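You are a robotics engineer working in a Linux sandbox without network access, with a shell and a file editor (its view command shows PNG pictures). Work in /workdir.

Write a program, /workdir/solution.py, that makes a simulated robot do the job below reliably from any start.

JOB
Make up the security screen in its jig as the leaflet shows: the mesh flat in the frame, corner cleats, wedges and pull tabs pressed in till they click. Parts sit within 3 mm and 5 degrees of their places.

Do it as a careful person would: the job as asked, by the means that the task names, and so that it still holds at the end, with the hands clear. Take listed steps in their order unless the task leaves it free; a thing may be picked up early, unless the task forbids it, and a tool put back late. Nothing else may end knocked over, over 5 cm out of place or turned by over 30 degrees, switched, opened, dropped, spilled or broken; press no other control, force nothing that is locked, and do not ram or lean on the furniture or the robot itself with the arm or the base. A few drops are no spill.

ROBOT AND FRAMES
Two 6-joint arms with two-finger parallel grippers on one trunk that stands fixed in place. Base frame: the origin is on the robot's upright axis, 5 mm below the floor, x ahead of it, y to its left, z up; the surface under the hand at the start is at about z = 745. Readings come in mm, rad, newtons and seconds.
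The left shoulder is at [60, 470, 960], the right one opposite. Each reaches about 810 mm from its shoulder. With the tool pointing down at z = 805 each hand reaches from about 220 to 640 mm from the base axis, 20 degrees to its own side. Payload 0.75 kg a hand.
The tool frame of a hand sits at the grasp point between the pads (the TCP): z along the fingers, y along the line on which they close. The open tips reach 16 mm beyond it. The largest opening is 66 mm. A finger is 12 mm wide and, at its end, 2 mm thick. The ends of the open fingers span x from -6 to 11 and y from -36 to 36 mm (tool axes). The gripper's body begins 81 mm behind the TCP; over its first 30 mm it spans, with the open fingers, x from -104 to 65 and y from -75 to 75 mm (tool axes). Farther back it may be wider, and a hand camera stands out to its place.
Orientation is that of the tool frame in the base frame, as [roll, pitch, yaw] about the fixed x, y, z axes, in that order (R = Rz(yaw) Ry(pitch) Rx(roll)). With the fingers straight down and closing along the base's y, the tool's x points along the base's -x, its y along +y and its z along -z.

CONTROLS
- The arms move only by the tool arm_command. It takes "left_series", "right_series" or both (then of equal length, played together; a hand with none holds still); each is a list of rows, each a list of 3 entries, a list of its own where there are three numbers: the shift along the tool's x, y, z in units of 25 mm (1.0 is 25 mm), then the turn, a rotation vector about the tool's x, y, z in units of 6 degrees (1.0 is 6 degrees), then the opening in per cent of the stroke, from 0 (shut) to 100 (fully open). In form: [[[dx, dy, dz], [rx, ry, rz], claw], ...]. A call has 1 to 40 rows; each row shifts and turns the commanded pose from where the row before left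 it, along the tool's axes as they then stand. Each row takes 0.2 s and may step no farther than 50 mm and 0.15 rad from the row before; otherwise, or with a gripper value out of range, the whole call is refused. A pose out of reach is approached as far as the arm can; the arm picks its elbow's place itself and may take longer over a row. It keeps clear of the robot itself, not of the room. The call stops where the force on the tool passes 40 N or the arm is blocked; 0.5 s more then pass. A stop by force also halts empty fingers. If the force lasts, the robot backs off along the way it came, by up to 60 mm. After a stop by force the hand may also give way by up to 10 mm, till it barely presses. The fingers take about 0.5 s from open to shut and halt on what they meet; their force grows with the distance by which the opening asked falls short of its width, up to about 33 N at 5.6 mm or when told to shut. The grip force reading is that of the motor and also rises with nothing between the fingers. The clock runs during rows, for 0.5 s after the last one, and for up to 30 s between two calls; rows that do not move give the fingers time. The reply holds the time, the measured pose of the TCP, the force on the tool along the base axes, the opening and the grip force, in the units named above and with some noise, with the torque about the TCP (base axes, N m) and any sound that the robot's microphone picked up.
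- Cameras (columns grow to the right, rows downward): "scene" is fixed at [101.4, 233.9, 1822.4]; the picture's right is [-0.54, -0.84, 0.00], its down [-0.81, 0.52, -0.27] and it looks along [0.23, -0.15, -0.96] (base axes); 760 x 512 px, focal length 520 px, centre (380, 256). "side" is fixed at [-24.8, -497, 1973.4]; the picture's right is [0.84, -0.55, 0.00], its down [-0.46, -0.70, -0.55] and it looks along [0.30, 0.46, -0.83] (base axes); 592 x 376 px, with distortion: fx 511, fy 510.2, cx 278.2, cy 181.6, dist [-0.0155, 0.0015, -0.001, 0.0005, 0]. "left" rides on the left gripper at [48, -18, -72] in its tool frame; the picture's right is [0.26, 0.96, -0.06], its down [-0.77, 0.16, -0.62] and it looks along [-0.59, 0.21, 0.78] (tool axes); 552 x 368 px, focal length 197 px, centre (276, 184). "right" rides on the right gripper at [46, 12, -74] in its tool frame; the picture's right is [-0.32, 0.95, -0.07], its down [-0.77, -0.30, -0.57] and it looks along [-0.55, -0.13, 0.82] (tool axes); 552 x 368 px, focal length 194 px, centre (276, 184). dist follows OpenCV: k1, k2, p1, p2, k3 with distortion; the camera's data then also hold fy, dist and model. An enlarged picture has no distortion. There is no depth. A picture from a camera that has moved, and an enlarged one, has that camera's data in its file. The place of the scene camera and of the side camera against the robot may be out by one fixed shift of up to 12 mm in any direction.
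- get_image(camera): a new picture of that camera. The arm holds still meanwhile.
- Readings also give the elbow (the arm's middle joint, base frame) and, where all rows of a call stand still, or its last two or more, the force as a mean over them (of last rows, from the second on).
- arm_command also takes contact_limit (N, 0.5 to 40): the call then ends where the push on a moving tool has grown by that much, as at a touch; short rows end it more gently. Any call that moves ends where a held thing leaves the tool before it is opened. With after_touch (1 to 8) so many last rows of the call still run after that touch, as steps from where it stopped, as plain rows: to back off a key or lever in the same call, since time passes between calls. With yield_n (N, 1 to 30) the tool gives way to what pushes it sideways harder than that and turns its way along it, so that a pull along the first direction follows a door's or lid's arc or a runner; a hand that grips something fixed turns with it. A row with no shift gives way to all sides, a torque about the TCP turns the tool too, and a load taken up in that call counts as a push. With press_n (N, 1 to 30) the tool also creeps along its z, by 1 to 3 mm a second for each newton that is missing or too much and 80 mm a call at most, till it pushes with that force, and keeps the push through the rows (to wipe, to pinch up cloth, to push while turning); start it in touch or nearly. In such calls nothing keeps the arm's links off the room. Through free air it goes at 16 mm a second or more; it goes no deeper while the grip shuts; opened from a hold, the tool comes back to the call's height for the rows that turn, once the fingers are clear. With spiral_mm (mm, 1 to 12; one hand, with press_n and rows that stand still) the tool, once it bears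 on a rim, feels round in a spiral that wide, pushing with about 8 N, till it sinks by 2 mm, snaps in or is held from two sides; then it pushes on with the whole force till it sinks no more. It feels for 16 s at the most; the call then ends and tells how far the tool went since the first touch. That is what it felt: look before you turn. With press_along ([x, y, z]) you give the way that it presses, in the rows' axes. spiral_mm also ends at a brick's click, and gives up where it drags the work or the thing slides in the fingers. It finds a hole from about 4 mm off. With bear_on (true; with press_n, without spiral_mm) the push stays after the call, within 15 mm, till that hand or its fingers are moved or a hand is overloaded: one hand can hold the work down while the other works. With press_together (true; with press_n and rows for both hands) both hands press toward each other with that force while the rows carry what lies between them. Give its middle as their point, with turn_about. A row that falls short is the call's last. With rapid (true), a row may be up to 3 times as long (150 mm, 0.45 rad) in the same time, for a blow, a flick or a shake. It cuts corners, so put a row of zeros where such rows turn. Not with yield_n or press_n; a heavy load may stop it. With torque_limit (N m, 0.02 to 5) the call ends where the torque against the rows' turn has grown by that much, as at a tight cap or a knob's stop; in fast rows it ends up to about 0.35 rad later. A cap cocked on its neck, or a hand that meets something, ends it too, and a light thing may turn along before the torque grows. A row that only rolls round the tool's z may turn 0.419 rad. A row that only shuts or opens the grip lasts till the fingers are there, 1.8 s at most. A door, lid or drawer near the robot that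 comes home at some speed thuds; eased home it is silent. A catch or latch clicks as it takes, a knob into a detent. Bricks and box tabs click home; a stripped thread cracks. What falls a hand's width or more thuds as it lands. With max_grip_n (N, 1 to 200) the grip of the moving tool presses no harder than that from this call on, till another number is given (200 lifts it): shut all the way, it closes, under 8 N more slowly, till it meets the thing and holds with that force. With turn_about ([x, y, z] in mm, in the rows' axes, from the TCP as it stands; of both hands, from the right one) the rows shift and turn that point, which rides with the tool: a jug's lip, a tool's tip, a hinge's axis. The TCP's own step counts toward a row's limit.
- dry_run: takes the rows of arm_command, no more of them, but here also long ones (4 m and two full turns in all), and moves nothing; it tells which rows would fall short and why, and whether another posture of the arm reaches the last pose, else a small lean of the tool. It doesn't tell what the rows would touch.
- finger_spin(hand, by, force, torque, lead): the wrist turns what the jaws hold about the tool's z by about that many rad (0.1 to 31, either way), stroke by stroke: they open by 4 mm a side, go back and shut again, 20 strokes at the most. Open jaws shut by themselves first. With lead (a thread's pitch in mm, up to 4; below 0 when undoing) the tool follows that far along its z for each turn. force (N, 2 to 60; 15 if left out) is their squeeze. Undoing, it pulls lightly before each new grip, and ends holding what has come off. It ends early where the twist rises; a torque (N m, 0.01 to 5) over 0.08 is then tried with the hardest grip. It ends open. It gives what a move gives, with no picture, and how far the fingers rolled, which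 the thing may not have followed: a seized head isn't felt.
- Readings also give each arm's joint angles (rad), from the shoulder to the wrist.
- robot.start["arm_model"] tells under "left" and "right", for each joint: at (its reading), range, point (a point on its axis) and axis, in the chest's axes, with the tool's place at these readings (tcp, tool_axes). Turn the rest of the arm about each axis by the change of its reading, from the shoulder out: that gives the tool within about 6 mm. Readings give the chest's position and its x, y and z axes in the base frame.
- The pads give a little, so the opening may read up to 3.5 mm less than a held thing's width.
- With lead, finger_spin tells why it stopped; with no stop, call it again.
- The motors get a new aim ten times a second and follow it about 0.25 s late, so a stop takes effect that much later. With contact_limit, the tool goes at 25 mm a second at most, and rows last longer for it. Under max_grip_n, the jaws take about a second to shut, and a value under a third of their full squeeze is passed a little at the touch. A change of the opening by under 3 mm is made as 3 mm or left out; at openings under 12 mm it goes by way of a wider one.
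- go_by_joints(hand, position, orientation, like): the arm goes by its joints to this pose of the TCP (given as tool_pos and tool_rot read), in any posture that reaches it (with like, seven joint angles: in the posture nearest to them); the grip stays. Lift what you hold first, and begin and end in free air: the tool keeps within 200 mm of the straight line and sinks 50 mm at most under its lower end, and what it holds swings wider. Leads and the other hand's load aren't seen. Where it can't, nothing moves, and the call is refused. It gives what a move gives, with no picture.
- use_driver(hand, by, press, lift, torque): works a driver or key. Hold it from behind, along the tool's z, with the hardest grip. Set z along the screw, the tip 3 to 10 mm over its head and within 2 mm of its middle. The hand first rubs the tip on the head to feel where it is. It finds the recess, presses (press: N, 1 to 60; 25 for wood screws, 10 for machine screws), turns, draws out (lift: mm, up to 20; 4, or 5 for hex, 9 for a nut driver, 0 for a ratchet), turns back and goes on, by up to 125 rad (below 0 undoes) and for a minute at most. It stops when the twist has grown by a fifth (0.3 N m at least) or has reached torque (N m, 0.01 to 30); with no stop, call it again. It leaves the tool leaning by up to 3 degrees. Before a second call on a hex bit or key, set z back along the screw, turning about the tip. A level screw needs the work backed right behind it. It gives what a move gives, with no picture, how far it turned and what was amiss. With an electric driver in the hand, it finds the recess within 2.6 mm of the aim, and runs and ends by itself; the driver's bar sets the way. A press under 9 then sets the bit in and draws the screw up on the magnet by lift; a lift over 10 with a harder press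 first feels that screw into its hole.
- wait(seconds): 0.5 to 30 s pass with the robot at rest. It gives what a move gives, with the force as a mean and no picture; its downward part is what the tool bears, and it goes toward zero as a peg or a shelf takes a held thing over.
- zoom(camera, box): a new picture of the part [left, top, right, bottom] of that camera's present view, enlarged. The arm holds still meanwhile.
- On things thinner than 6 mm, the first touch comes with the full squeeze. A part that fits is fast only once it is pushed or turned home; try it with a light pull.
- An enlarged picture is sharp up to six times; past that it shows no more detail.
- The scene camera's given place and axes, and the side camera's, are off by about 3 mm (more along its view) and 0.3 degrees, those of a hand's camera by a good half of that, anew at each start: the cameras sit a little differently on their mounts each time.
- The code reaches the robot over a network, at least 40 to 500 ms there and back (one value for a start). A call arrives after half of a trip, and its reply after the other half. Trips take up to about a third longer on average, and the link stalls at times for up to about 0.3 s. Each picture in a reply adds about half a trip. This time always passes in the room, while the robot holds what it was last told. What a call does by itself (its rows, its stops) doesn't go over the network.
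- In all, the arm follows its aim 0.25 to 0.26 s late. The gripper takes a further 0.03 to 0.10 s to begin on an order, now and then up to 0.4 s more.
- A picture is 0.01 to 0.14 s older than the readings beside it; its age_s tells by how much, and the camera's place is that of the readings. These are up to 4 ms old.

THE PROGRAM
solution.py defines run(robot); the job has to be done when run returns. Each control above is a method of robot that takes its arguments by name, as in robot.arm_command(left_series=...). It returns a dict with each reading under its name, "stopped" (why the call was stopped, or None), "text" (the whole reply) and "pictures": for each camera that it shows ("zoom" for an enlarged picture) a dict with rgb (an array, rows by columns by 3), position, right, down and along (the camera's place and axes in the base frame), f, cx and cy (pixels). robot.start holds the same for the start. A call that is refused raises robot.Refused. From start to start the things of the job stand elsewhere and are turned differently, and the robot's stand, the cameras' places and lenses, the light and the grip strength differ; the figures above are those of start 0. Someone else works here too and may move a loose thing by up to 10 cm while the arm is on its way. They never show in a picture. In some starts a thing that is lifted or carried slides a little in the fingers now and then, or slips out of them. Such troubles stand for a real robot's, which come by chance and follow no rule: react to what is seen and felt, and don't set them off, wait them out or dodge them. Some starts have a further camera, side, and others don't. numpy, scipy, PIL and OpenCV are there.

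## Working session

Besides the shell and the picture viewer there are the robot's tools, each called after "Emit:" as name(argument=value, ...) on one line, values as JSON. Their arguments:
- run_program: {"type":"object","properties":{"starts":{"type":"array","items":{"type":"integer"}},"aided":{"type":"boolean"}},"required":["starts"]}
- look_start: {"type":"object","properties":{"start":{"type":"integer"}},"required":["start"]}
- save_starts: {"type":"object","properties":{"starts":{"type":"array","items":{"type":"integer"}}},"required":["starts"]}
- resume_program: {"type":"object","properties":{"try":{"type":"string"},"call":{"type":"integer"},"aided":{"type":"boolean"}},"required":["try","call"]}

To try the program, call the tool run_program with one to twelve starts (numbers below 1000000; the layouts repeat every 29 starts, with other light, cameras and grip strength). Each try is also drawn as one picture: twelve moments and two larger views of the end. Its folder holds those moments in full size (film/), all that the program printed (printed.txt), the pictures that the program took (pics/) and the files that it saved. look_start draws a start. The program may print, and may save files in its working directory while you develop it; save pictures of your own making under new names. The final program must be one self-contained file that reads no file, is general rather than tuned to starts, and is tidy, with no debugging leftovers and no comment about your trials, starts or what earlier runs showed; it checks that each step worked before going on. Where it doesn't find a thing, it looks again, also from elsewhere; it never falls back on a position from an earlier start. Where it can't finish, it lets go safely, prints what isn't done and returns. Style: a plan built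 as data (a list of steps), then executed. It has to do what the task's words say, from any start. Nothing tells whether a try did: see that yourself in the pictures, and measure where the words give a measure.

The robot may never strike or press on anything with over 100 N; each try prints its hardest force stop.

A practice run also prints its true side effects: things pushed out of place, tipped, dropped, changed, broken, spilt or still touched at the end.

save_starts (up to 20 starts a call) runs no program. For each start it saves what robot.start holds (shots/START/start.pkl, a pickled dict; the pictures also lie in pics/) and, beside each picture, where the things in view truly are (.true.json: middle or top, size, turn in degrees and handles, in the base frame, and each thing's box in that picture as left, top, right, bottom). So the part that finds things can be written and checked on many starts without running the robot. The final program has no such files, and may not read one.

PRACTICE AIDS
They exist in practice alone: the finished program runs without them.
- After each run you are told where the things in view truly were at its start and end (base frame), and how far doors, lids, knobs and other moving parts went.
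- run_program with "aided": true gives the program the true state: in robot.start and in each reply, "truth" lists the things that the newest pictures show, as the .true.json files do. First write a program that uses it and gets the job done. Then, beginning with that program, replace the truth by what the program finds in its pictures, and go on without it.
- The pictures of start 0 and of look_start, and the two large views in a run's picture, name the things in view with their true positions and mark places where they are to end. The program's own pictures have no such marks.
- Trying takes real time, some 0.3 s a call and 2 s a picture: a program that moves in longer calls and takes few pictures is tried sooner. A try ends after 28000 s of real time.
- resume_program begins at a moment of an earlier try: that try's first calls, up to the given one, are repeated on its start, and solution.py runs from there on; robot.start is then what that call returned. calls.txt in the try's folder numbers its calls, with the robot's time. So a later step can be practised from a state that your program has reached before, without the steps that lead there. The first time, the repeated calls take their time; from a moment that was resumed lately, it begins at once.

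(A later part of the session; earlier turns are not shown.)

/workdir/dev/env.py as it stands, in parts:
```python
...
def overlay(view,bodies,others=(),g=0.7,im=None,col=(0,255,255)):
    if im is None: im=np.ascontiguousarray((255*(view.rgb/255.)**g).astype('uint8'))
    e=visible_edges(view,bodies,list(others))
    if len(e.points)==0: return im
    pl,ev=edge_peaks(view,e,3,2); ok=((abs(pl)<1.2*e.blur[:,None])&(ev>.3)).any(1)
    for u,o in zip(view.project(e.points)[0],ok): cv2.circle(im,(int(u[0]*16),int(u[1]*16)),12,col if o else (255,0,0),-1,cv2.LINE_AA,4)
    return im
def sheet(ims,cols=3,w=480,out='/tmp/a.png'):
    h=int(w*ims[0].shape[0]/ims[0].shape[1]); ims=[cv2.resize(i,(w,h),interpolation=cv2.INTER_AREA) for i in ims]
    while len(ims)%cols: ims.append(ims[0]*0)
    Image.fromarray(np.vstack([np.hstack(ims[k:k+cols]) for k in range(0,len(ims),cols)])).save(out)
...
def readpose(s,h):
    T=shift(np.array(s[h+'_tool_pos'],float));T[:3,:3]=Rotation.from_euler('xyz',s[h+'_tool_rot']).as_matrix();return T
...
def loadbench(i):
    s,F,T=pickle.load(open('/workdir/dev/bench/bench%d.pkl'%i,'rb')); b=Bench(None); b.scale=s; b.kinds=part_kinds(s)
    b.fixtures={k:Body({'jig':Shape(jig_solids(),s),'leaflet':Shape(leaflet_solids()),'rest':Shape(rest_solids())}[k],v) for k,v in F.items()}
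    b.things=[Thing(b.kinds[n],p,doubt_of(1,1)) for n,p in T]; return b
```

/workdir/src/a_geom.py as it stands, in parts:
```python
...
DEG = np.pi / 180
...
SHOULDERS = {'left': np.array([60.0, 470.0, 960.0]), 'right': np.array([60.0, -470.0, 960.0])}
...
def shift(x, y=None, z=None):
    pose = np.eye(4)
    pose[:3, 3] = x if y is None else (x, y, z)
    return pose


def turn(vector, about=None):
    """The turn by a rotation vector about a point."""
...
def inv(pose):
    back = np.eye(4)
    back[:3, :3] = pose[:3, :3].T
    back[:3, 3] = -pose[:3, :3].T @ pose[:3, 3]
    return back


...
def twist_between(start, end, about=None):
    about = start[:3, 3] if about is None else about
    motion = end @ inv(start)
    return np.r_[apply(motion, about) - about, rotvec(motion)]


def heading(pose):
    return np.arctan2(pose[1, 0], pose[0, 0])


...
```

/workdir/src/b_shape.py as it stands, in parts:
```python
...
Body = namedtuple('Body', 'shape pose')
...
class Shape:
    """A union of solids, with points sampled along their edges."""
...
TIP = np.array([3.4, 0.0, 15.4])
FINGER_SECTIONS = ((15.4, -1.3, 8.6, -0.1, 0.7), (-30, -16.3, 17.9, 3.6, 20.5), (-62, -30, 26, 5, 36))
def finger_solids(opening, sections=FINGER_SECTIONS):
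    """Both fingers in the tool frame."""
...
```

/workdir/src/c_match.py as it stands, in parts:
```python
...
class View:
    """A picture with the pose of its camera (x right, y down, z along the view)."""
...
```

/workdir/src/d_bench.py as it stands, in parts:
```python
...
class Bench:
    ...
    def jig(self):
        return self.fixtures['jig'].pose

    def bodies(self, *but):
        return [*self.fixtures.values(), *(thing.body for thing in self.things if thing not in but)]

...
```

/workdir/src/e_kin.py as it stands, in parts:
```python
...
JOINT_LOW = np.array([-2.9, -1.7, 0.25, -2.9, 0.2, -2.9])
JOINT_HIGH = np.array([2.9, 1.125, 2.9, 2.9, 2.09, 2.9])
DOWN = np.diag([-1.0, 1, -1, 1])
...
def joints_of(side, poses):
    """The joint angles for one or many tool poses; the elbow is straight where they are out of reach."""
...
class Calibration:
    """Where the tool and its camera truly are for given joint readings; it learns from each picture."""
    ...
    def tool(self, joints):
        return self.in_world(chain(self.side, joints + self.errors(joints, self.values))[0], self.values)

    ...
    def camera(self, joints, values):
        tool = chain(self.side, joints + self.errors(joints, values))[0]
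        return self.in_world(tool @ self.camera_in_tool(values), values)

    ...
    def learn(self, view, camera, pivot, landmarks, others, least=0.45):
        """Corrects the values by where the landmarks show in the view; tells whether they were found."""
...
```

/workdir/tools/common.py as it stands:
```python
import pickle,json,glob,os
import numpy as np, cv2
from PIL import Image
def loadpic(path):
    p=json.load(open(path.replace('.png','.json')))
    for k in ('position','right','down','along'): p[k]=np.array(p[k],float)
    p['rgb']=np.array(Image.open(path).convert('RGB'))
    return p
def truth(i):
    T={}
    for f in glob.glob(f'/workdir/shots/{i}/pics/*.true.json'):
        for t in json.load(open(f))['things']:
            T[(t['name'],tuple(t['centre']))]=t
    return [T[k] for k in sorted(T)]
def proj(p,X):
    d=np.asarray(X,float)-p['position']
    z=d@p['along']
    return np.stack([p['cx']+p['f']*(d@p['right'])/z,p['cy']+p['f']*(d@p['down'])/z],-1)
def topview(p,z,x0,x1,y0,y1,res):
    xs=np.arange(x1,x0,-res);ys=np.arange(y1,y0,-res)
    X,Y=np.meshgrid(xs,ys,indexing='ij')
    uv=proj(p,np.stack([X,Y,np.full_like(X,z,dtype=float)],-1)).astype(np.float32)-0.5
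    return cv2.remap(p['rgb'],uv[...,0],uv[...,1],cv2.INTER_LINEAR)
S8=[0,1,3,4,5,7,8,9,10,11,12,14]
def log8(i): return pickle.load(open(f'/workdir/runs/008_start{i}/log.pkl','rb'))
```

```bash
cd /workdir && ls runs/00[3-7]_start0/pics | head -120; python3 - <<'E'
exec(open('/workdir/dev/env.py').read())
L=log8(0)
for l in L:
    if l[0]=='pic': print(l[0],l[1],l[2], [round(x) for x in l[3].get(l[1]+'_tool_pos',[0])] if isinstance(l[3],dict) else '')
E
```

```text
runs/003_start0/pics:
000_left.json
000_left.png
000_right.json
000_right.png
000_scene.json
000_scene.png
000_side.json
000_side.png
048_left.json
048_left.png
050_left.json
050_left.png
053_left.json
053_left.png
055_left.json
055_left.png
057_left.json
057_left.png
060_left.json
060_left.png
063_left.json
063_left.png
065_left.json
065_left.png
067_left.json
067_left.png
070_scene.json
070_scene.png
071_side.json
071_side.png
072_zoom.json
072_zoom.png

runs/004_start0/pics:
000_left.json
000_left.png
000_right.json
000_right.png
000_scene.json
000_scene.png
000_side.json
000_side.png
004_zoom.json
004_zoom.png
005_zoom.json
005_zoom.png
006_zoom.json
006_zoom.png
007_zoom.json
007_zoom.png
008_zoom.json
008_zoom.png
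009_zoom.json
009_zoom.png
010_zoom.json
010_zoom.png
011_zoom.json
011_zoom.png
012_zoom.json
012_zoom.png
013_zoom.json
013_zoom.png
014_zoom.json
014_zoom.png
015_zoom.json
015_zoom.png
016_zoom.json
016_zoom.png
017_zoom.json
017_zoom.png
018_zoom.json
018_zoom.png
019_zoom.json
019_zoom.png
020_zoom.json
020_zoom.png
021_zoom.json
021_zoom.png
022_zoom.json
022_zoom.png
023_zoom.json
023_zoom.png
024_zoom.json
024_zoom.png
025_zoom.json
025_zoom.png
027_zoom.json
027_zoom.png
028_zoom.json
028_zoom.png
029_zoom.json
029_zoom.png
030_zoom.json
030_zoom.png
031_zoom.json
031_zoom.png
032_zoom.json
032_zoom.png
037_left.json
037_left.png
038_zoom.json
038_zoom.png
043_left.json
043_left.png
044_zoom.json
044_zoom.png
049_left.json
049_left.png
050_zoom.json
050_zoom.png
054_left.json
054_left.png
055_zoom.json
055_zoom.png
060_left.json
060_left.png
061_zoom.json
061_zoom.png
066_left.json
pic scene full [0]
pic left open [340, 216, 888]
pic left open [341, 215, 888]
pic left open [341, 215, 888]
pic left open [341, 215, 888]
pic left open [341, 215, 887]
pic left jig [493, -14, 839]
pic left jig [447, 213, 822]
pic left jig [502, 188, 826]
pic left jig [421, 175, 844]
pic left jig [361, 30, 812]
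pic left jig [391, 206, 812]
pic left jig [370, -5, 824]
pic left jig [385, -1, 814]
pic left jig [498, 180, 834]
pic left jig [517, 227, 822]
pic left jig [451, 168, 822]
pic left jig [349, 133, 825]
pic right open [367, -17, 890]
pic right open [367, -17, 890]
pic right open [366, -17, 890]
pic right open [366, -17, 890]
pic right open [366, -17, 890]
pic right jig [356, 86, 851]
pic right jig [435, 24, 849]
pic right jig [392, 59, 827]
pic right jig [455, -18, 823]
pic right jig [505, 28, 823]
pic right jig [366, 26, 835]
pic right jig [453, -13, 841]
pic right jig [400, 26, 847]
pic right jig [359, 31, 843]
pic right jig [371, 16, 830]
pic right jig [492, 1, 846]
pic right jig [481, -12, 852]
```

```bash
cd /workdir && cat runs/008_start0/solution.py | head -80; cat dev/dims_fing.py; python3 - <<'E'
exec(open('/workdir/dev/env.py').read())
L=log8(0)
ims=[l[4]['rgb'] for l in L if l[0]=='pic' and l[1]=='left']
sheet([ims[k] for k in (0,4,6,11)],2,552)
E
```

```text
import numpy as np, time, pickle
from scipy.spatial.transform import Rotation as Ro
LOG=[]
def Rx(a): c,s=np.cos(a),np.sin(a); return np.array([[1,0,0],[0,c,-s],[0,s,c]])
def Ry(a): c,s=np.cos(a),np.sin(a); return np.array([[c,0,s],[0,1,0],[-s,0,c]])
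def Rz(a): c,s=np.cos(a),np.sin(a); return np.array([[c,-s,0],[s,c,0],[0,0,1]])
rad=np.radians
D=np.diag([-1.,1,-1])
SH={'left':np.array([60,470,960.]),'right':np.array([60,-470,960.])}
L1=305.85;A1=0.196;L2=300.;L3=199.75
def fk(h,q):
    R0=Rz(q[0]); e=SH[h]+R0@Ry(q[1]+A1)@[0,0,L1]; R2=R0@Ry(q[1]+q[2]); w=e+R2@[0,0,L2]
    R=R2@Rz(q[3])@Ry(q[4])@Rz(q[5]); return w+R@[0,0,L3],R
def ik(h,p,R):
    w=p-R[:,2]*L3-SH[h]; q0=np.arctan2(w[1],w[0]); r=np.hypot(w[0],w[1]); d=np.linalg.norm(w)
    b=np.arccos((d*d-L1*L1-L2*L2)/(2*L1*L2)); u=np.arctan2(r,w[2])-np.arctan2(L2*np.sin(b),L1+L2*np.cos(b))
    M=(Rz(q0)@Ry(u+b)).T@R
    return np.array([q0,u-A1,b+A1,np.arctan2(M[1,2],M[0,2]),np.arccos(M[2,2]),np.arctan2(M[2,1],-M[2,0])])
class B:
    def __init__(s,robot):
        s.r=robot; st=robot.start; s.last=st
        s.cmd={h:s.meas(h) for h in SH}; s.claw={h:100 for h in SH}
    def meas(s,h): return np.array(s.last[h+'_tool_pos']),Ro.from_euler('xyz',s.last[h+'_tool_rot']).as_matrix()
    def move(s,h,p,R,claw=None,tail=0,step=45,quiet=True,n=None,**kw):
        p0,R0=s.cmd[h]; p=np.array(p,float)
        if claw is not None: s.claw[h]=claw
        claw=s.claw[h]
        rv=Ro.from_matrix(R0.T@R).as_rotvec()
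        n=n or int(max(1,np.ceil(np.linalg.norm(p-p0)/step),np.ceil(np.linalg.norm(rv)/0.145)))
        rows=[];Rc=R0
        for i in range(n):
            rows.append([list(Rc.T@(p-p0)/n/25),list(np.degrees(rv)/n/6),claw]); Rc=Rc@Ro.from_rotvec(rv/n).as_matrix()
        rows+=[[[0,0,0],[0,0,0],claw]]*tail
        r=s.last=s.r.arm_command(**{h+'_series':rows},**kw)
        s.cmd[h]=(p,R)
        pm,Rm=s.meas(h)
        if not quiet or r['stopped']: print(h,'cmd',p.round(1),'err',(pm-p).round(1),np.degrees(Ro.from_matrix(Rm@R.T).as_rotvec()).round(1),'F',r[h+'_force'],r['stopped'])
        LOG.append(('move',h,p,R,{k:v for k,v in r.items() if k!='pictures'}))
        return r
    def zoom_at(s,c,X,k,ref=None):
        if ref is None: ref=s.r.get_image(camera=c)['pictures'][c]
        d=np.array(X)-ref['position']; z=d@ref['along']; u=ref['cx']+ref['f']*(d@ref['right'])/z; v=ref['cy']+ref['f']*(d@ref['down'])/z
        H,W=ref['rgb'].shape[:2]; w,hh=W/k/2,H/k/2
        u=np.clip(u,w,W-w); v=np.clip(v,hh,H-hh)
        return s.r.zoom(camera=c,box=[u-w,v-hh,u+w,v+hh])
def run(robot):
    b=B(robot)
    key=int(round(robot.start['pictures']['scene']['position'][0]))
    JJ={101:(452,110),292:(527,8),59:(490,85),-133:(440,70),113:(507,18),730:(513,-140),173:(505,75),108:(547,-45),-2:(525,50),189:(505,115),535:(505,-113),150:(510,13),227:(477,0),58:(497,15),197:(447,-100)}
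    J=np.array(JJ[min(JJ,key=lambda k:abs(k-key))]+(757,),float)
    LOG.append(('start',{k:v for k,v in robot.start.items() if k!='pictures'}))
    def pic(c,tag):
        r=robot.get_image(camera=c); LOG.append(('pic',c,tag,{k:v for k,v in b.last.items() if k!='pictures'},r['pictures'][c],b.cmd.get(c),r.get('truth')))
    for h,sg in(('left',1),('right',-1)): b.move(h,[190,sg*660,1030],Rz(sg*0.9)@D)
    pic('scene','full')
    for j in range(3):
        for i in range(3):
            r=robot.zoom(camera='scene',box=[i*760/3,j*512/3,(i+1)*760/3,(j+1)*512/3]); LOG.append(('tile',r['pictures']['zoom']))
    rng=np.random.default_rng(key+500)
    for h,sg in(('left',1),('right',-1)):
        d=J-SH[h]; az=np.arctan2(d[1],d[0]); u=np.array([np.cos(az),np.sin(az),0])
        b.move(h,[350,sg*400,950],D)
        b.move(h,J-u*150+[0,0,130],Rz(az)@Ry(-0.35)@D,tail=1); pic(h,'open')
        for c in (65,35,0,100):
            b.move(h,*b.cmd[h],claw=c,tail=2); pic(h,'open')
        k=0
        while k<(12 if key in(101,108,730) else 3):
            p=J+[rng.uniform(-110,70),rng.uniform(-130,130),rng.uniform(55,100)]
            R=Rz(az)@Ry(-rng.uniform(0,.6))@Rx(rng.uniform(-.3,.3))@Rz(rng.uniform(-1.5,1.5))@D
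            with np.errstate(invalid='ignore'): q=ik(h,p,R)
            if not np.all(np.isfinite(q)) or q[1]>1.1: continue
            b.move(h,p,R,tail=1); pic(h,'jig'); k+=1
        b.move(h,[350,sg*400,950],D)
    pickle.dump(LOG,open('log.pkl','wb'))
exec(open('/workdir/dev/dims.py').read())
import pickle
def fing(zt,x0,x1,t0,g0,x2,x3,t1,g1,za,xa,xb,xc,w=0):
    S=[];zb=-30
    def at(z):
        k=(zt-z)/(zt-zb); return x0+k*(x2-x0),x1+k*(x3-x1),w+g0+k*(g1-g0),w+t0+k*(t1-t0)
    for s in(1,):
        def ring(z,lo=None,hi=None):
            a,b,c,d=at(z); a=a if lo is None else lo; b=b if hi is None else hi
            return [(a,s*c,z),(b,s*c,z),(b,s*d,z),(a,s*d,z)]
        S+=[Solid([ring(zt),ring(za)]),Solid([ring(za,hi=xa-.01),ring(zb,hi=xb)]),Solid([ring(za,lo=xa+.01),ring(zb,lo=xc)])]
    return S

from common import log8,S8
from scipy.sparse import lil_matrix
par=dict(zt=15,x0=-3.2,x1=7.2,t0=1.5,g0=0,x2=-11,x3=20.5,t1=15,g1=0,za=-6,xa=3,xb=-1,xc=10)
names=list(par);x=np.array([par[k] for k in names],float);x0=x.copy()
V=[];nc=0
for i in S8:
    L=log8(i)
    for h in('left','right'):
        for l in [l for l in L if l[0]=='pic' and l[1]==h and l[2]=='open'][:4]:
            s=l[3];p=l[4];T=shift(np.array(s[h+'_tool_pos']));T[:3,:3]=Rotation.from_euler('xyz',s[h+'_tool_rot']).as_matrix()
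            V.append(dict(p=p,C=inv(T)@campose(p),w=s[h+'_grip_width']/2,c=nc))
        nc+=1
print([v['w']*2 for v in V[:8]])
off=np.zeros((nc,3))
def both(x,w):
    S=fing(**dict(zip(names,x)));return [Solid((s.rings+[0,w,0])*[1,g,1]) for g in(1,-1) for s in S]
for sig,free in [(5,0)]*2+[(4,1)]*4+[(3,1)]*3+[(2,1)]*3+[(1.5,1)]*2:
    N=len(x)+3*nc;H=np.zeros((N,N));G=np.zeros(N);cache={}
    for v in V:
        w=round(v['w']*5)/5
        if w not in cache: cache[w]=(edges(both(x,w)),Shape(both(x,w)),[edges(both(x+1e-3*e,w)) for e in np.eye(len(x))])
        E,sh,dE=cache[w];p=v['p'];C=shift(off[v['c']])@v['C'];T=inv(C);eye=C[:3,3]
        cnt=(np.linalg.norm(E[:,:3]-E[:,3:6],axis=1)/1.2).astype(int);idx=np.repeat(np.arange(len(E)),cnt); t=np.concatenate([(np.arange(c)+.5)/c for c in cnt if c])
        P,Tn,sil,P0=pts(E,idx,t,eye);n1=E[idx,6:9];ac=np.cross(Tn,n1)
        filled=sum(sh.distance(P0+0.15*(np.cos(a)*n1+np.sin(a)*ac))<0 for a in (np.arange(24)+.5)*np.pi/12)
        ok=(filled<12)&~sh.hides(eye,P)&(P[:,2]>-24)&sil
        idx,t,P,Tn=idx[ok],t[ok],P[ok],Tn[ok];uv=pr(p,apply(T,P));tg=unit(pr(p,apply(T,P+.01*Tn))-uv);n=np.c_[-tg[:,1],tg[:,0]]
        d,ok,st=measure(p,uv,n,int(2.5*sig+1),sig);J=np.zeros((len(d),N))
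        for j in range(len(x)): J[:,j]=((pr(p,apply(T,pts(dE[j],idx,t,eye)[0]))-uv)*n).sum(1)/1e-3*free
        for j in range(3): J[:,len(x)+3*v['c']+j]=((pr(p,apply(T,P-1e-3*np.eye(3)[j]))-uv)*n).sum(1)/1e-3
        wt=ok*(st>0.15)/(1+(d/(.5*sig))**2)**2*.5;H+=J.T@(J*wt[:,None]);G+=J.T@(wt*d);v.update(uv=uv,d=d,ok=ok,T=T)
    H+=np.diag(np.r_[np.full(len(x),1/9),np.full(3*nc,1/1.2**2)]);G-=np.r_[(x-x0)/9,off.ravel()/1.2**2]
    dx=np.linalg.solve(H,G);x+=dx[:len(x)];off+=dx[len(x):].reshape(-1,3)
print(' '.join('%s=%.2f(%.2f)'%z for z in zip(names,x,np.sqrt(np.diag(np.linalg.inv(H))))));print(off.T)
# silhouette carving of the rest of the finger
g=np.stack(np.meshgrid(np.arange(-30,45,1.5),np.arange(0,45,1.5),np.arange(-85,-15,2.),indexing='ij'),-1);Q=g.reshape(-1,3);hit=np.zeros(len(Q));seen=np.zeros(len(Q))
for v in V:
    br=v['p']['rgb'].max(2)>120
    for s in(1,-1):
        Pc=apply(v['T'],(Q+[0,v['w'],0])*[1,s,1]);uv=np.round(pr(v['p'],Pc)).astype(int);ok=(Pc[:,2]>1)&(uv>=0).all(1)&(uv<[552,368]).all(1)
        hit[ok]+=br[uv[ok,1],uv[ok,0]];seen+=ok
occ=((hit<=0.03*seen)&(seen>5)).reshape(g.shape[:3])
for k in range(0,g.shape[2],2):
    o=occ[:,:,k];print(g[0,0,k,2],[ (float(g[0,j,0,1]),float(g[o[:,j],0,0,0].min()),float(g[o[:,j],0,0,0].max())) for j in(1,6,10,13,16,19) if o[:,j].any()])
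```

View /tmp/a.png

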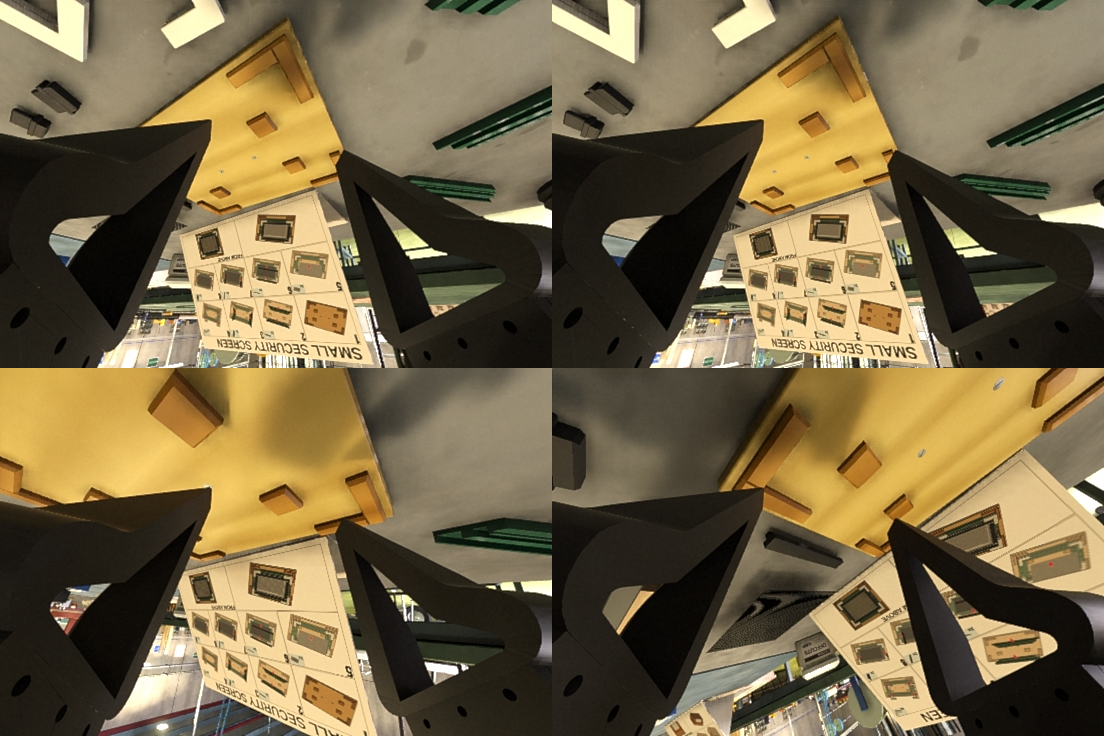

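```bash
cd /workdir && (python3 dev/t_survey.py q 0 1 3 4 5 7 > /tmp/s1.txt & python3 dev/t_survey.py q 8 9 10 11 12 14 > /tmp/s2.txt; wait; grep -h "start\|BAD" /tmp/s1.txt /tmp/s2.txt; cp /tmp/bench*.pkl dev/bench/); python3 - <<'E'
exec(open('/workdir/dev/env.py').read())
L=log8(0)
P=[l for l in L if l[0]=='pic' and l[1]=='left']
l=P[0]
print({k:v for k,v in l[4].items() if k!='rgb'}); print({k:v for k,v in l[3].items() if k!='truth'})
print([p[3]['left_grip_width'] for p in P[:5]])
m=None
for l in P:
    M=inv(readpose(l[3],'left'))@View(l[4]).told
    m=M if m is None else m
    t=twist_between(m,M); print(np.r_[t[:3],t[3:]*1000].round(1),end=' ')
E
```

```text
start 0 scale 0.998 true 1.000 t 3.0 11.2 n 16 zooms 18 leaf [607.5  -7.5]
start 1 scale 0.944 true 0.946 t 2.8 10.8 n 16 zooms 18 leaf [750.  107.5]
start 3 scale 0.960 true 0.954 t 3.1 13.4 n 16 zooms 20 leaf [647.5 -15. ]
start 4 scale 0.977 true 0.979 t 3.1 12.3 n 16 zooms 18 leaf [737.5 -85. ]
start 5 scale 0.978 true 0.979 t 3.2 11.8 n 16 zooms 18 leaf [ 697.5 -115. ]
start 7 scale 1.066 true 1.071 t 3.0 12.5 n 16 zooms 18 leaf [ 690.  -162.5]
start 8 scale 1.049 true 1.054 t 2.8 16.0 n 16 zooms 21 leaf [720.  65.]
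start 9 scale 1.074 true 1.079 t 3.2 12.5 n 16 zooms 18 leaf [745.  157.5]
start 10 scale 0.978 true 0.983 t 2.9 11.8 n 16 zooms 18 leaf [697.5 -62.5]
start 11 scale 1.020 true 1.025 t 3.2 25.5 n 16 zooms 30 leaf [737.5  85. ]
   BAD short wedge [379.0, -264.0, 752.0] [  -4.77 -350.76   -8.72] 89 90 0 [0.63 0.55]
start 12 scale 1.031 true 1.042 t 2.9 11.5 n 16 zooms 18 leaf [702.5  30. ]
start 14 scale 1.041 true 1.050 t 3.0 12.8 n 16 zooms 19 leaf [650. -95.]
{'position': array([277.1, 248.5, 938.3]), 'right': array([ 0.45,  0.9 , -0.02]), 'down': array([ 0.48, -0.22,  0.85]), 'along': array([ 0.75, -0.39, -0.53]), 'f': 197.0, 'cx': 276.0, 'cy': 184.0, 'age_s': 0.105}
{'stopped': None, 'text': "time: 12.6\nleft_tool_pos: [340.5, 215.6, 888.0]\nleft_tool_rot: [3.133, 0.347, 2.409]\nleft_force: [-2.7, 2.6, 0.9]\nleft_torque: [0.0, 0.16, 0.11]\nleft_grip_width: 65.9\nleft_gripper_force: 0.0\nleft_joint angles: [0.744, 0.042, 0.0, 2.18, -0.024, 0.574, 0.03]\nleft_elbow: [112.8, 421.0, 1257.1]\nright_tool_pos: [187.3, -655.8, 1020.1]\nright_tool_rot: [3.114, -0.03, 2.243]\nright_force: [-1.3, 3.2, -2.2]\nright_torque: [0.02, 0.06, -0.05]\nright_grip_width: 65.9\nright_gripper_force: 0.0\nright_joint angles: [-0.993, -0.412, 0.0, 2.114, 0.024, 1.473, -0.098]\nright_elbow: [24.0, -414.9, 1259.1]\nleft joints allow a turn about the tool's z of: [2.967, -2.967]\nchest position: [-0.1, -0.1, 960.0]\nchest axes: [[1.0, 0.0, 0.0], [0.0, 1.0, 0.0], [0.0, 0.0, 1.0]]", 'time': 12.6, 'left_tool_pos': [340.5, 215.6, 888.0], 'left_tool_rot': [3.133, 0.347, 2.409], 'left_force': [-2.7, 2.6, 0.9], 'left_torque': [0.0, 0.16, 0.11], 'left_grip_width': 65.9, 'left_gripper_force': 0.0, 'left_joint angles': [0.744, 0.042, 0.0, 2.18, -0.024, 0.574, 0.03], 'left_elbow': [112.8, 421.0, 1257.1], 'right_tool_pos':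 [187.3, -655.8, 1020.1], 'right_tool_rot': [3.114, -0.03, 2.243], 'right_force': [-1.3, 3.2, -2.2], 'right_torque': [0.02, 0.06, -0.05], 'right_grip_width': 65.9, 'right_gripper_force': 0.0, 'right_joint angles': [-0.993, -0.412, 0.0, 2.114, 0.024, 1.473, -0.098], 'right_elbow': [24.0, -414.9, 1259.1], "left joints allow a turn about the tool's z of": [2.967, -2.967], 'chest position': [-0.1, -0.1, 960.0], 'chest axes': [[1.0, 0.0, 0.0], [0.0, 1.0, 0.0], [0.0, 0.0, 1.0]]}
[65.9, 42.9, 23.0, 0.0, 65.7]
[-0.  0.  0.  0.  0.  0.] [-0.6  0.2  0.1  0.9 -1.1 -1. ] [-0.6  0.2  0.1  1.  -0.5 -1. ] [-0.5  0.2  0.1  1.9  0.4  0.3] [-0.4  0.1  0.   1.  -0.7  0.4] [-0.5  0.   0.1  0.8 -0.9 -1.2] [-0.6 -0.1 -0.   1.9 -0.3 -1.6] [-0.5  0.1 -0.2  2.2  1.  -0.2] [-0.4 -0.1 -0.1  0.9  1.2 -0.3] [-0.3 -0.1 -0.2  1.2 -0.9 -0.3] [-0.5 -0.   0.2  1.2 -0.2  1.7] [-0.5  0.1 -0.1  0.9 -0.5 -0.2] [-0.2 -0.1 -0.4 -0.5 -0.4  0.8] [-0.5 -0.2  0.   3.8 -0.2 -1. ] [-0.3 -0.  -0.5  0.7 -1.  -0.3] [-0.5  0.2 -0.1  2.   1.1  0.4] [-0.1  0.   0.1 -1.  -1.   0.5] 
```

```bash
cd /workdir && sed -i 's/JOINT_HIGH = np.array(\[2.9, 1.125,/JOINT_HIGH = np.array([2.9, 1.168,/' src/e_kin.py && cat > /tmp/reach.py <<'E'
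exec(open('/workdir/dev/env.py').read())
def grips(x,y,z,yaw,leans,rolls):
    G=[];P=[]
    for u in x:
      for l in leans:
        for r in rolls:
          for f in(0,1):
            G.append(turn(yaw*Z)@shift(u,y,z)@turn(r*DEG*X)@turn(l*DEG*Y)@DOWN@turn(f*np.pi*Z)@shift(-TIP));P.append((u,l,r))
    return np.array(G),np.array(P)
LE=np.arange(-40,41,10);RO=(0,7,-7,14,-14,21,-21,30,-30)
GL=grips((0,-20,20,-40,40),18,3,0,LE,RO);GS=grips((0,15,-15),18,3,0,LE,RO)
a=grips((25,40),7.7,9,0,LE,RO);b_=grips((25,40),-7.7,9,np.pi/2,LE,RO);GC=(np.r_[a[0],b_[0]],np.r_[a[1],b_[1]])
GW=grips((0,-30,30,-55,55),0,8,0,LE,RO);GV=grips((0,-25,25),0,8,0,LE,RO)
a=grips((0,),0,18,0,LE,RO);b_=grips((0,),0,18,np.pi/2,LE,RO);GT=(np.r_[a[0],b_[0]],np.r_[a[1],b_[1]])
for i in S8:
    b=loadbench(i);s=b.scale;out=[]
    S=[('L',turn(k*np.pi*Z)@shift(0,-90*s,0),GL) for k in(0,1)]+[('S',turn((k+.5)*np.pi*Z)@shift(0,-120*s,0),GS) for k in(0,1)]
    S+=[('C',turn(k*np.pi/2*Z)@shift(-(120,90)[k%2]*s,-(90,120)[k%2]*s,6.2),GC) for k in range(4)]
    S+=[('W',S[k][1]@shift(0,24*s,7),GW) for k in(0,1)]+[('V',S[k][1]@shift(0,24*s,7),GV) for k in(2,3)]+[('T',S[k][1]@shift(0,8.6*s,6),GT) for k in(2,3)]
    for n,P,(G,par) in S:
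        best=None
        for h in SHOULDERS:
            q=joints_of(h,b.jig@P@G); ok=((q>JOINT_LOW)&(q<JOINT_HIGH-.03)).all(1)
            c=abs(par[:,2])*10+abs(par[:,1])+abs(par[:,0])*.5+1e4*~ok;k=c.argmin()
            if best is None or c[k]<best[0]: best=(c[k],h[0],par[k])
        out.append('%s:%s'%(n,'XXX' if best[0]>1e4 else best[1]+('' if not best[2].any() else '%d/%d/%d'%tuple(abs(best[2])))))
    print(i,round(heading(b.jig)/DEG+90),' '.join(out))
E
python3 /tmp/reach.py
```

```text
0 5 L:l L:l S:l0/10/0 S:l C:l25/0/0 C:l25/0/0 C:l25/30/0 C:l25/0/0 W:l W:l V:l0/10/0 V:l T:l0/10/0 T:l
1 5 L:l0/10/0 L:l40/40/7 S:r0/10/0 S:l C:l25/0/0 C:r25/0/0 C:r40/20/0 C:l40/10/0 W:l0/10/0 W:l55/40/0 V:r0/10/0 V:l T:r0/10/0 T:l
3 -3 L:l L:l0/10/0 S:r S:l C:l25/0/0 C:l25/0/0 C:r25/10/0 C:l25/0/0 W:l W:l0/10/0 V:r V:l T:r T:l
4 -1 L:l L:l40/30/7 S:r S:l C:l25/0/0 C:r25/0/0 C:r40/10/0 C:l25/10/0 W:l W:l55/40/0 V:r V:l T:r T:l
5 -6 L:r L:r0/20/0 S:r S:r0/20/0 C:r25/0/0 C:r25/0/0 C:r25/0/0 C:r40/30/7 W:r W:r0/10/0 V:r V:r0/20/0 T:r T:r0/20/0
7 -2 L:r0/10/0 L:r40/40/14 S:r S:l15/10/0 C:l25/0/0 C:r25/0/0 C:r40/10/0 C:l40/30/0 W:r0/10/0 W:r55/40/7 V:r V:l0/20/0 T:r T:l0/20/0
8 6 L:l L:l20/40/7 S:r15/10/0 S:l C:l25/0/0 C:r25/0/0 C:r40/30/0 C:l40/0/0 W:l W:l30/40/0 V:r0/20/0 V:l T:r0/20/0 T:l
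9 6 L:l L:l0/20/0 S:r15/20/0 S:l C:l25/0/0 C:l25/0/0 C:r40/40/7 C:l25/0/0 W:l W:l0/20/0 V:l0/30/0 V:l T:r0/20/0 T:l
10 0 L:r L:r0/20/0 S:r S:r0/20/0 C:r25/0/0 C:r25/0/0 C:r25/0/0 C:r25/40/7 W:r W:r0/20/0 V:r V:r0/20/0 T:r T:r0/20/0
11 1 L:l L:l40/30/7 S:r S:l C:l25/0/0 C:r25/0/0 C:r40/10/0 C:l25/10/0 W:l0/10/0 W:l55/40/0 V:r V:l T:r T:l
12 5 L:l L:l0/40/0 S:r S:l C:l25/0/0 C:r25/0/0 C:r25/10/0 C:l25/0/0 W:l W:l0/40/0 V:r V:l T:r T:l
14 -7 L:r L:r S:r S:l15/0/0 C:l25/0/0 C:r25/0/0 C:r25/0/0 C:l25/20/0 W:r W:r V:r V:l0/10/0 T:r T:l
```

```bash
cd /workdir && head -8 runs/010_start0/calls.txt | cut -c1-250; ls runs/008_start0/pics | wc -l; cat runs/008_start0/pics/0*_left.json | tail -c 500; du -sh runs; df -h /workdir | tail -1; python3 - <<'E'
import pickle,glob
L=pickle.load(open(glob.glob('/workdir/runs/009_start0/*.pkl')[0],'rb'))
seen=set()
for l in L:
    for x in l:
        if isinstance(x,dict) and x.get('stopped'):
            print(x['stopped'],'|',[t for t in x['text'].split('\n') if not t.startswith(('left_','right_','chest','time'))])
E
```

```text
1 1.6 s go_by_joints
2 2.9 s arm_command
3 3.7 s arm_command
4 4.6 s arm_command
5 5.4 s arm_command
6 6.3 s arm_command
7 7.2 s arm_command
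8 8.0 s arm_command
96
5, -0.263, 0.8462], "along": [0.6561, -0.5398, -0.5273], "f": 197.0, "cx": 276.0, "cy": 184.0, "age_s": 0.095}{"position": [383.7, 142.5, 871.3], "right": [-0.578, 0.6867, -0.4409], "down": [0.2157, 0.6496, 0.729], "along": [0.7871, 0.3262, -0.5236], "f": 197.0, "cx": 276.0, "cy": 184.0, "age_s": 0.116}{"position": [306.1, 192.9, 872.0], "right": [0.8321, 0.1788, 0.5249], "down": [-0.2882, -0.6692, 0.6849], "along": [0.4738, -0.7213, -0.5053], "f": 197.0, "cx": 276.0, "cy": 184.0, "age_s": 0.09}585M	runs
/dev/vda        252G  2.2G   80G   3% /
```

```bash
cd /workdir && cat > dev/t_cal.py <<'E'
exec(open('/workdir/dev/env.py').read())
ims=[]
for i in map(int,sys.argv[1:]):
    b=loadbench(i); L=log8(i)
    for h in('left','right'):
        P=[l for l in L if l[0]=='pic' and l[1]==h]
        s0=pickle.load(open('/workdir/shots/%d/start.pkl'%i,'rb'))
        mount=inv(readpose(s0,h))@View(s0['pictures'][h]).told
        res=[]
        for mode in('jig','fing'):
            c=Calibration(h,mount); txt=[]
            for k,l in enumerate(P):
                v=View(l[4]); q=joints_of(h,v.told@inv(mount)); w=l[3][h+'_grip_width']
                if mode=='fing':
                    if w<10: continue
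                    c=Calibration(h,mount)
                    F=[Body(Shape(finger_solids(w,FINGER_SECTIONS[:2])),np.eye(4))];O=[Body(Shape(finger_solids(w,FINGER_SECTIONS[1:])),np.eye(4))]
                    ok=c.learn(v,c.camera_in_tool,TIP,F,O,0.2)
                    if k<4 and h=='left': ims.append(overlay(v,F,O,.5)[80:330,100:475])
                    if ok: txt.append(np.r_[c.report[0],c.values[16:19]])
                elif not 0<k<5:
                    ok=c.learn(v,lambda x:c.camera(q,x),c.tool(q)[:3,3],[b.fixtures['jig']],[Body(Shape(finger_solids(w)),c.tool(q))]+b.bodies()[1:])
                    txt.append('%.2f'%c.report[0]+'/%.1f'%np.linalg.norm(c.report[2][:3]) if ok else 'no')
            if mode=='jig': print(i,h,' '.join(txt),c.values[16:19],np.sqrt(np.diag(c.covariance))[16:19])
            else: print('   fing',len(txt),np.mean(txt,0),np.std(txt,0))
sheet(ims[:6],3,400)
E
python3 dev/t_cal.py 0 5 7 1 3 4 8 9
```

```text
0 left 0.65/9.3 0.81/3.8 0.64/1.9 0.75/3.3 0.74/0.7 0.69/1.0 0.59/0.4 0.74/0.3 0.76/0.6 0.76/0.3 0.64/0.6 0.74/0.1 0.69/0.4 [-1.37 -1.82 -1.06] [0.23 0.25 0.68]
   fing 16 [ 0.72 -1.65 -1.31 -1.24] [0.05 0.2  0.09 0.46]
0 right 0.60/6.2 0.78/2.8 0.69/0.4 0.75/0.5 0.72/0.3 0.80/0.4 0.74/0.5 0.79/0.4 0.73/0.4 0.71/0.3 0.69/0.2 0.83/0.4 0.82/0.8 [-0.44 -0.29 -1.06] [0.25 0.3  0.74]
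   fing 16 [ 0.7   0.11 -0.56 -1.75] [0.03 0.16 0.06 0.34]
5 left 0.67/2.8 0.67/3.6 0.69/0.7 0.74/0.4 0.69/0.5 0.70/0.4 0.74/0.1 0.63/0.1 0.80/0.4 0.68/0.2 0.70/0.3 0.75/0.4 0.69/0.6 [-2.27 -0.74  0.7 ] [0.25 0.25 0.75]
   fing 16 [ 0.72 -2.18 -0.43  1.22] [0.03 0.2  0.07 0.49]
5 right 0.71/3.5 0.77/3.2 0.72/1.3 0.72/1.9 0.62/0.4 0.71/0.7 0.73/0.3 0.70/0.4 0.68/0.3 0.77/0.2 0.67/0.6 0.65/0.2 0.73/0.2 [ 1.07 -0.14 -1.1 ] [0.31 0.33 0.9 ]
   fing 16 [ 0.77  1.09  0.17 -0.9 ] [0.03 0.31 0.12 0.69]
7 left 0.70/8.6 0.72/2.4 0.71/1.3 0.69/0.4 0.76/0.9 0.71/1.0 0.71/0.5 0.70/0.3 0.77/0.6 0.81/0.4 0.71/0.2 0.77/0.3 0.78/0.6 [ 1.6  -1.79 -0.4 ] [0.28 0.29 0.88]
   fing 16 [ 0.79  1.38 -1.9  -0.5 ] [0.03 0.22 0.09 0.45]
7 right 0.70/9.0 0.72/2.6 0.78/3.3 0.75/0.5 0.67/0.6 0.79/0.6 0.64/0.7 0.79/0.5 0.79/0.5 0.77/0.2 0.73/0.3 0.74/1.0 0.79/0.1 [0.05 2.41 0.69] [0.25 0.26 0.87]
   fing 16 [ 0.79 -0.19  1.94  0.46] [0.03 0.16 0.08 0.37]
1 left 0.74/7.0 0.80/2.9 0.79/1.6 0.73/1.1 [ 0.93 -0.33  0.69] [0.73 0.64 1.5 ]
   fing 7 [0.87 1.3  0.2  1.16] [0.05 0.15 0.03 0.24]
1 right 0.74/1.5 0.66/2.5 0.75/0.9 0.78/0.7 [ 1.35 -0.18 -0.73] [0.7  0.78 1.21]
   fing 7 [ 0.79  1.35  0.16 -1.1 ] [0.04 0.37 0.11 0.78]
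3 left 0.71/13.4 0.66/3.3 0.70/4.0 0.75/1.7 [-3.07 -1.28  1.02] [0.65 0.57 1.39]
   fing 7 [ 0.72 -2.3  -0.98  3.08] [0.04 0.12 0.09 0.27]
3 right 0.62/14.8 0.70/2.7 0.62/1.5 0.64/0.7 [-0.42 -0.68  0.31] [0.61 0.6  1.51]
   fing 7 [ 0.84  0.66 -0.77  0.31] [0.02 0.23 0.05 0.48]
4 left 0.71/11.0 0.67/1.7 0.69/2.2 0.68/1.8 [ 0.72 -1.01 -1.9 ] [0.92 0.81 1.36]
   fing 7 [ 0.72  1.08 -1.43 -2.15] [0.02 0.41 0.16 0.96]
4 right 0.61/2.0 0.66/2.1 0.60/1.3 0.54/0.6 [-0.67  1.08 -0.2 ] [0.66 0.57 1.46]
   fing 7 [ 0.73 -0.81  0.49  0.97] [0.03 0.25 0.12 0.48]
8 left 0.77/12.9 0.69/4.0 0.68/3.1 0.68/1.4 [ 1.42 -3.44 -0.1 ] [0.54 0.5  1.4 ]
   fing 7 [ 0.81  1.76 -3.25 -2.04] [0.02 0.48 0.25 1.14]
8 right 0.77/14.6 0.73/0.8 0.79/0.6 0.83/1.6 [ 1.05  0.64 -1.11] [0.65 0.43 1.33]
   fing 7 [ 0.73  1.61  0.87 -2.36] [0.03 0.44 0.1  0.86]
9 left 0.77/11.3 0.66/2.9 0.73/2.5 0.78/1.6 [ 0.1  -0.88 -0.98] [0.82 0.78 1.39]
   fing 7 [ 0.71 -0.14 -1.71 -1.74] [0.04 0.26 0.1  0.59]
9 right 0.75/15.4 0.81/2.3 0.64/0.7 0.76/0.6 [-0.03 -0.32 -0.31] [0.75 0.78 1.08]
   fing 7 [ 0.7  -0.84  0.17 -0.67] [0.03 0.16 0.07 0.28]
```

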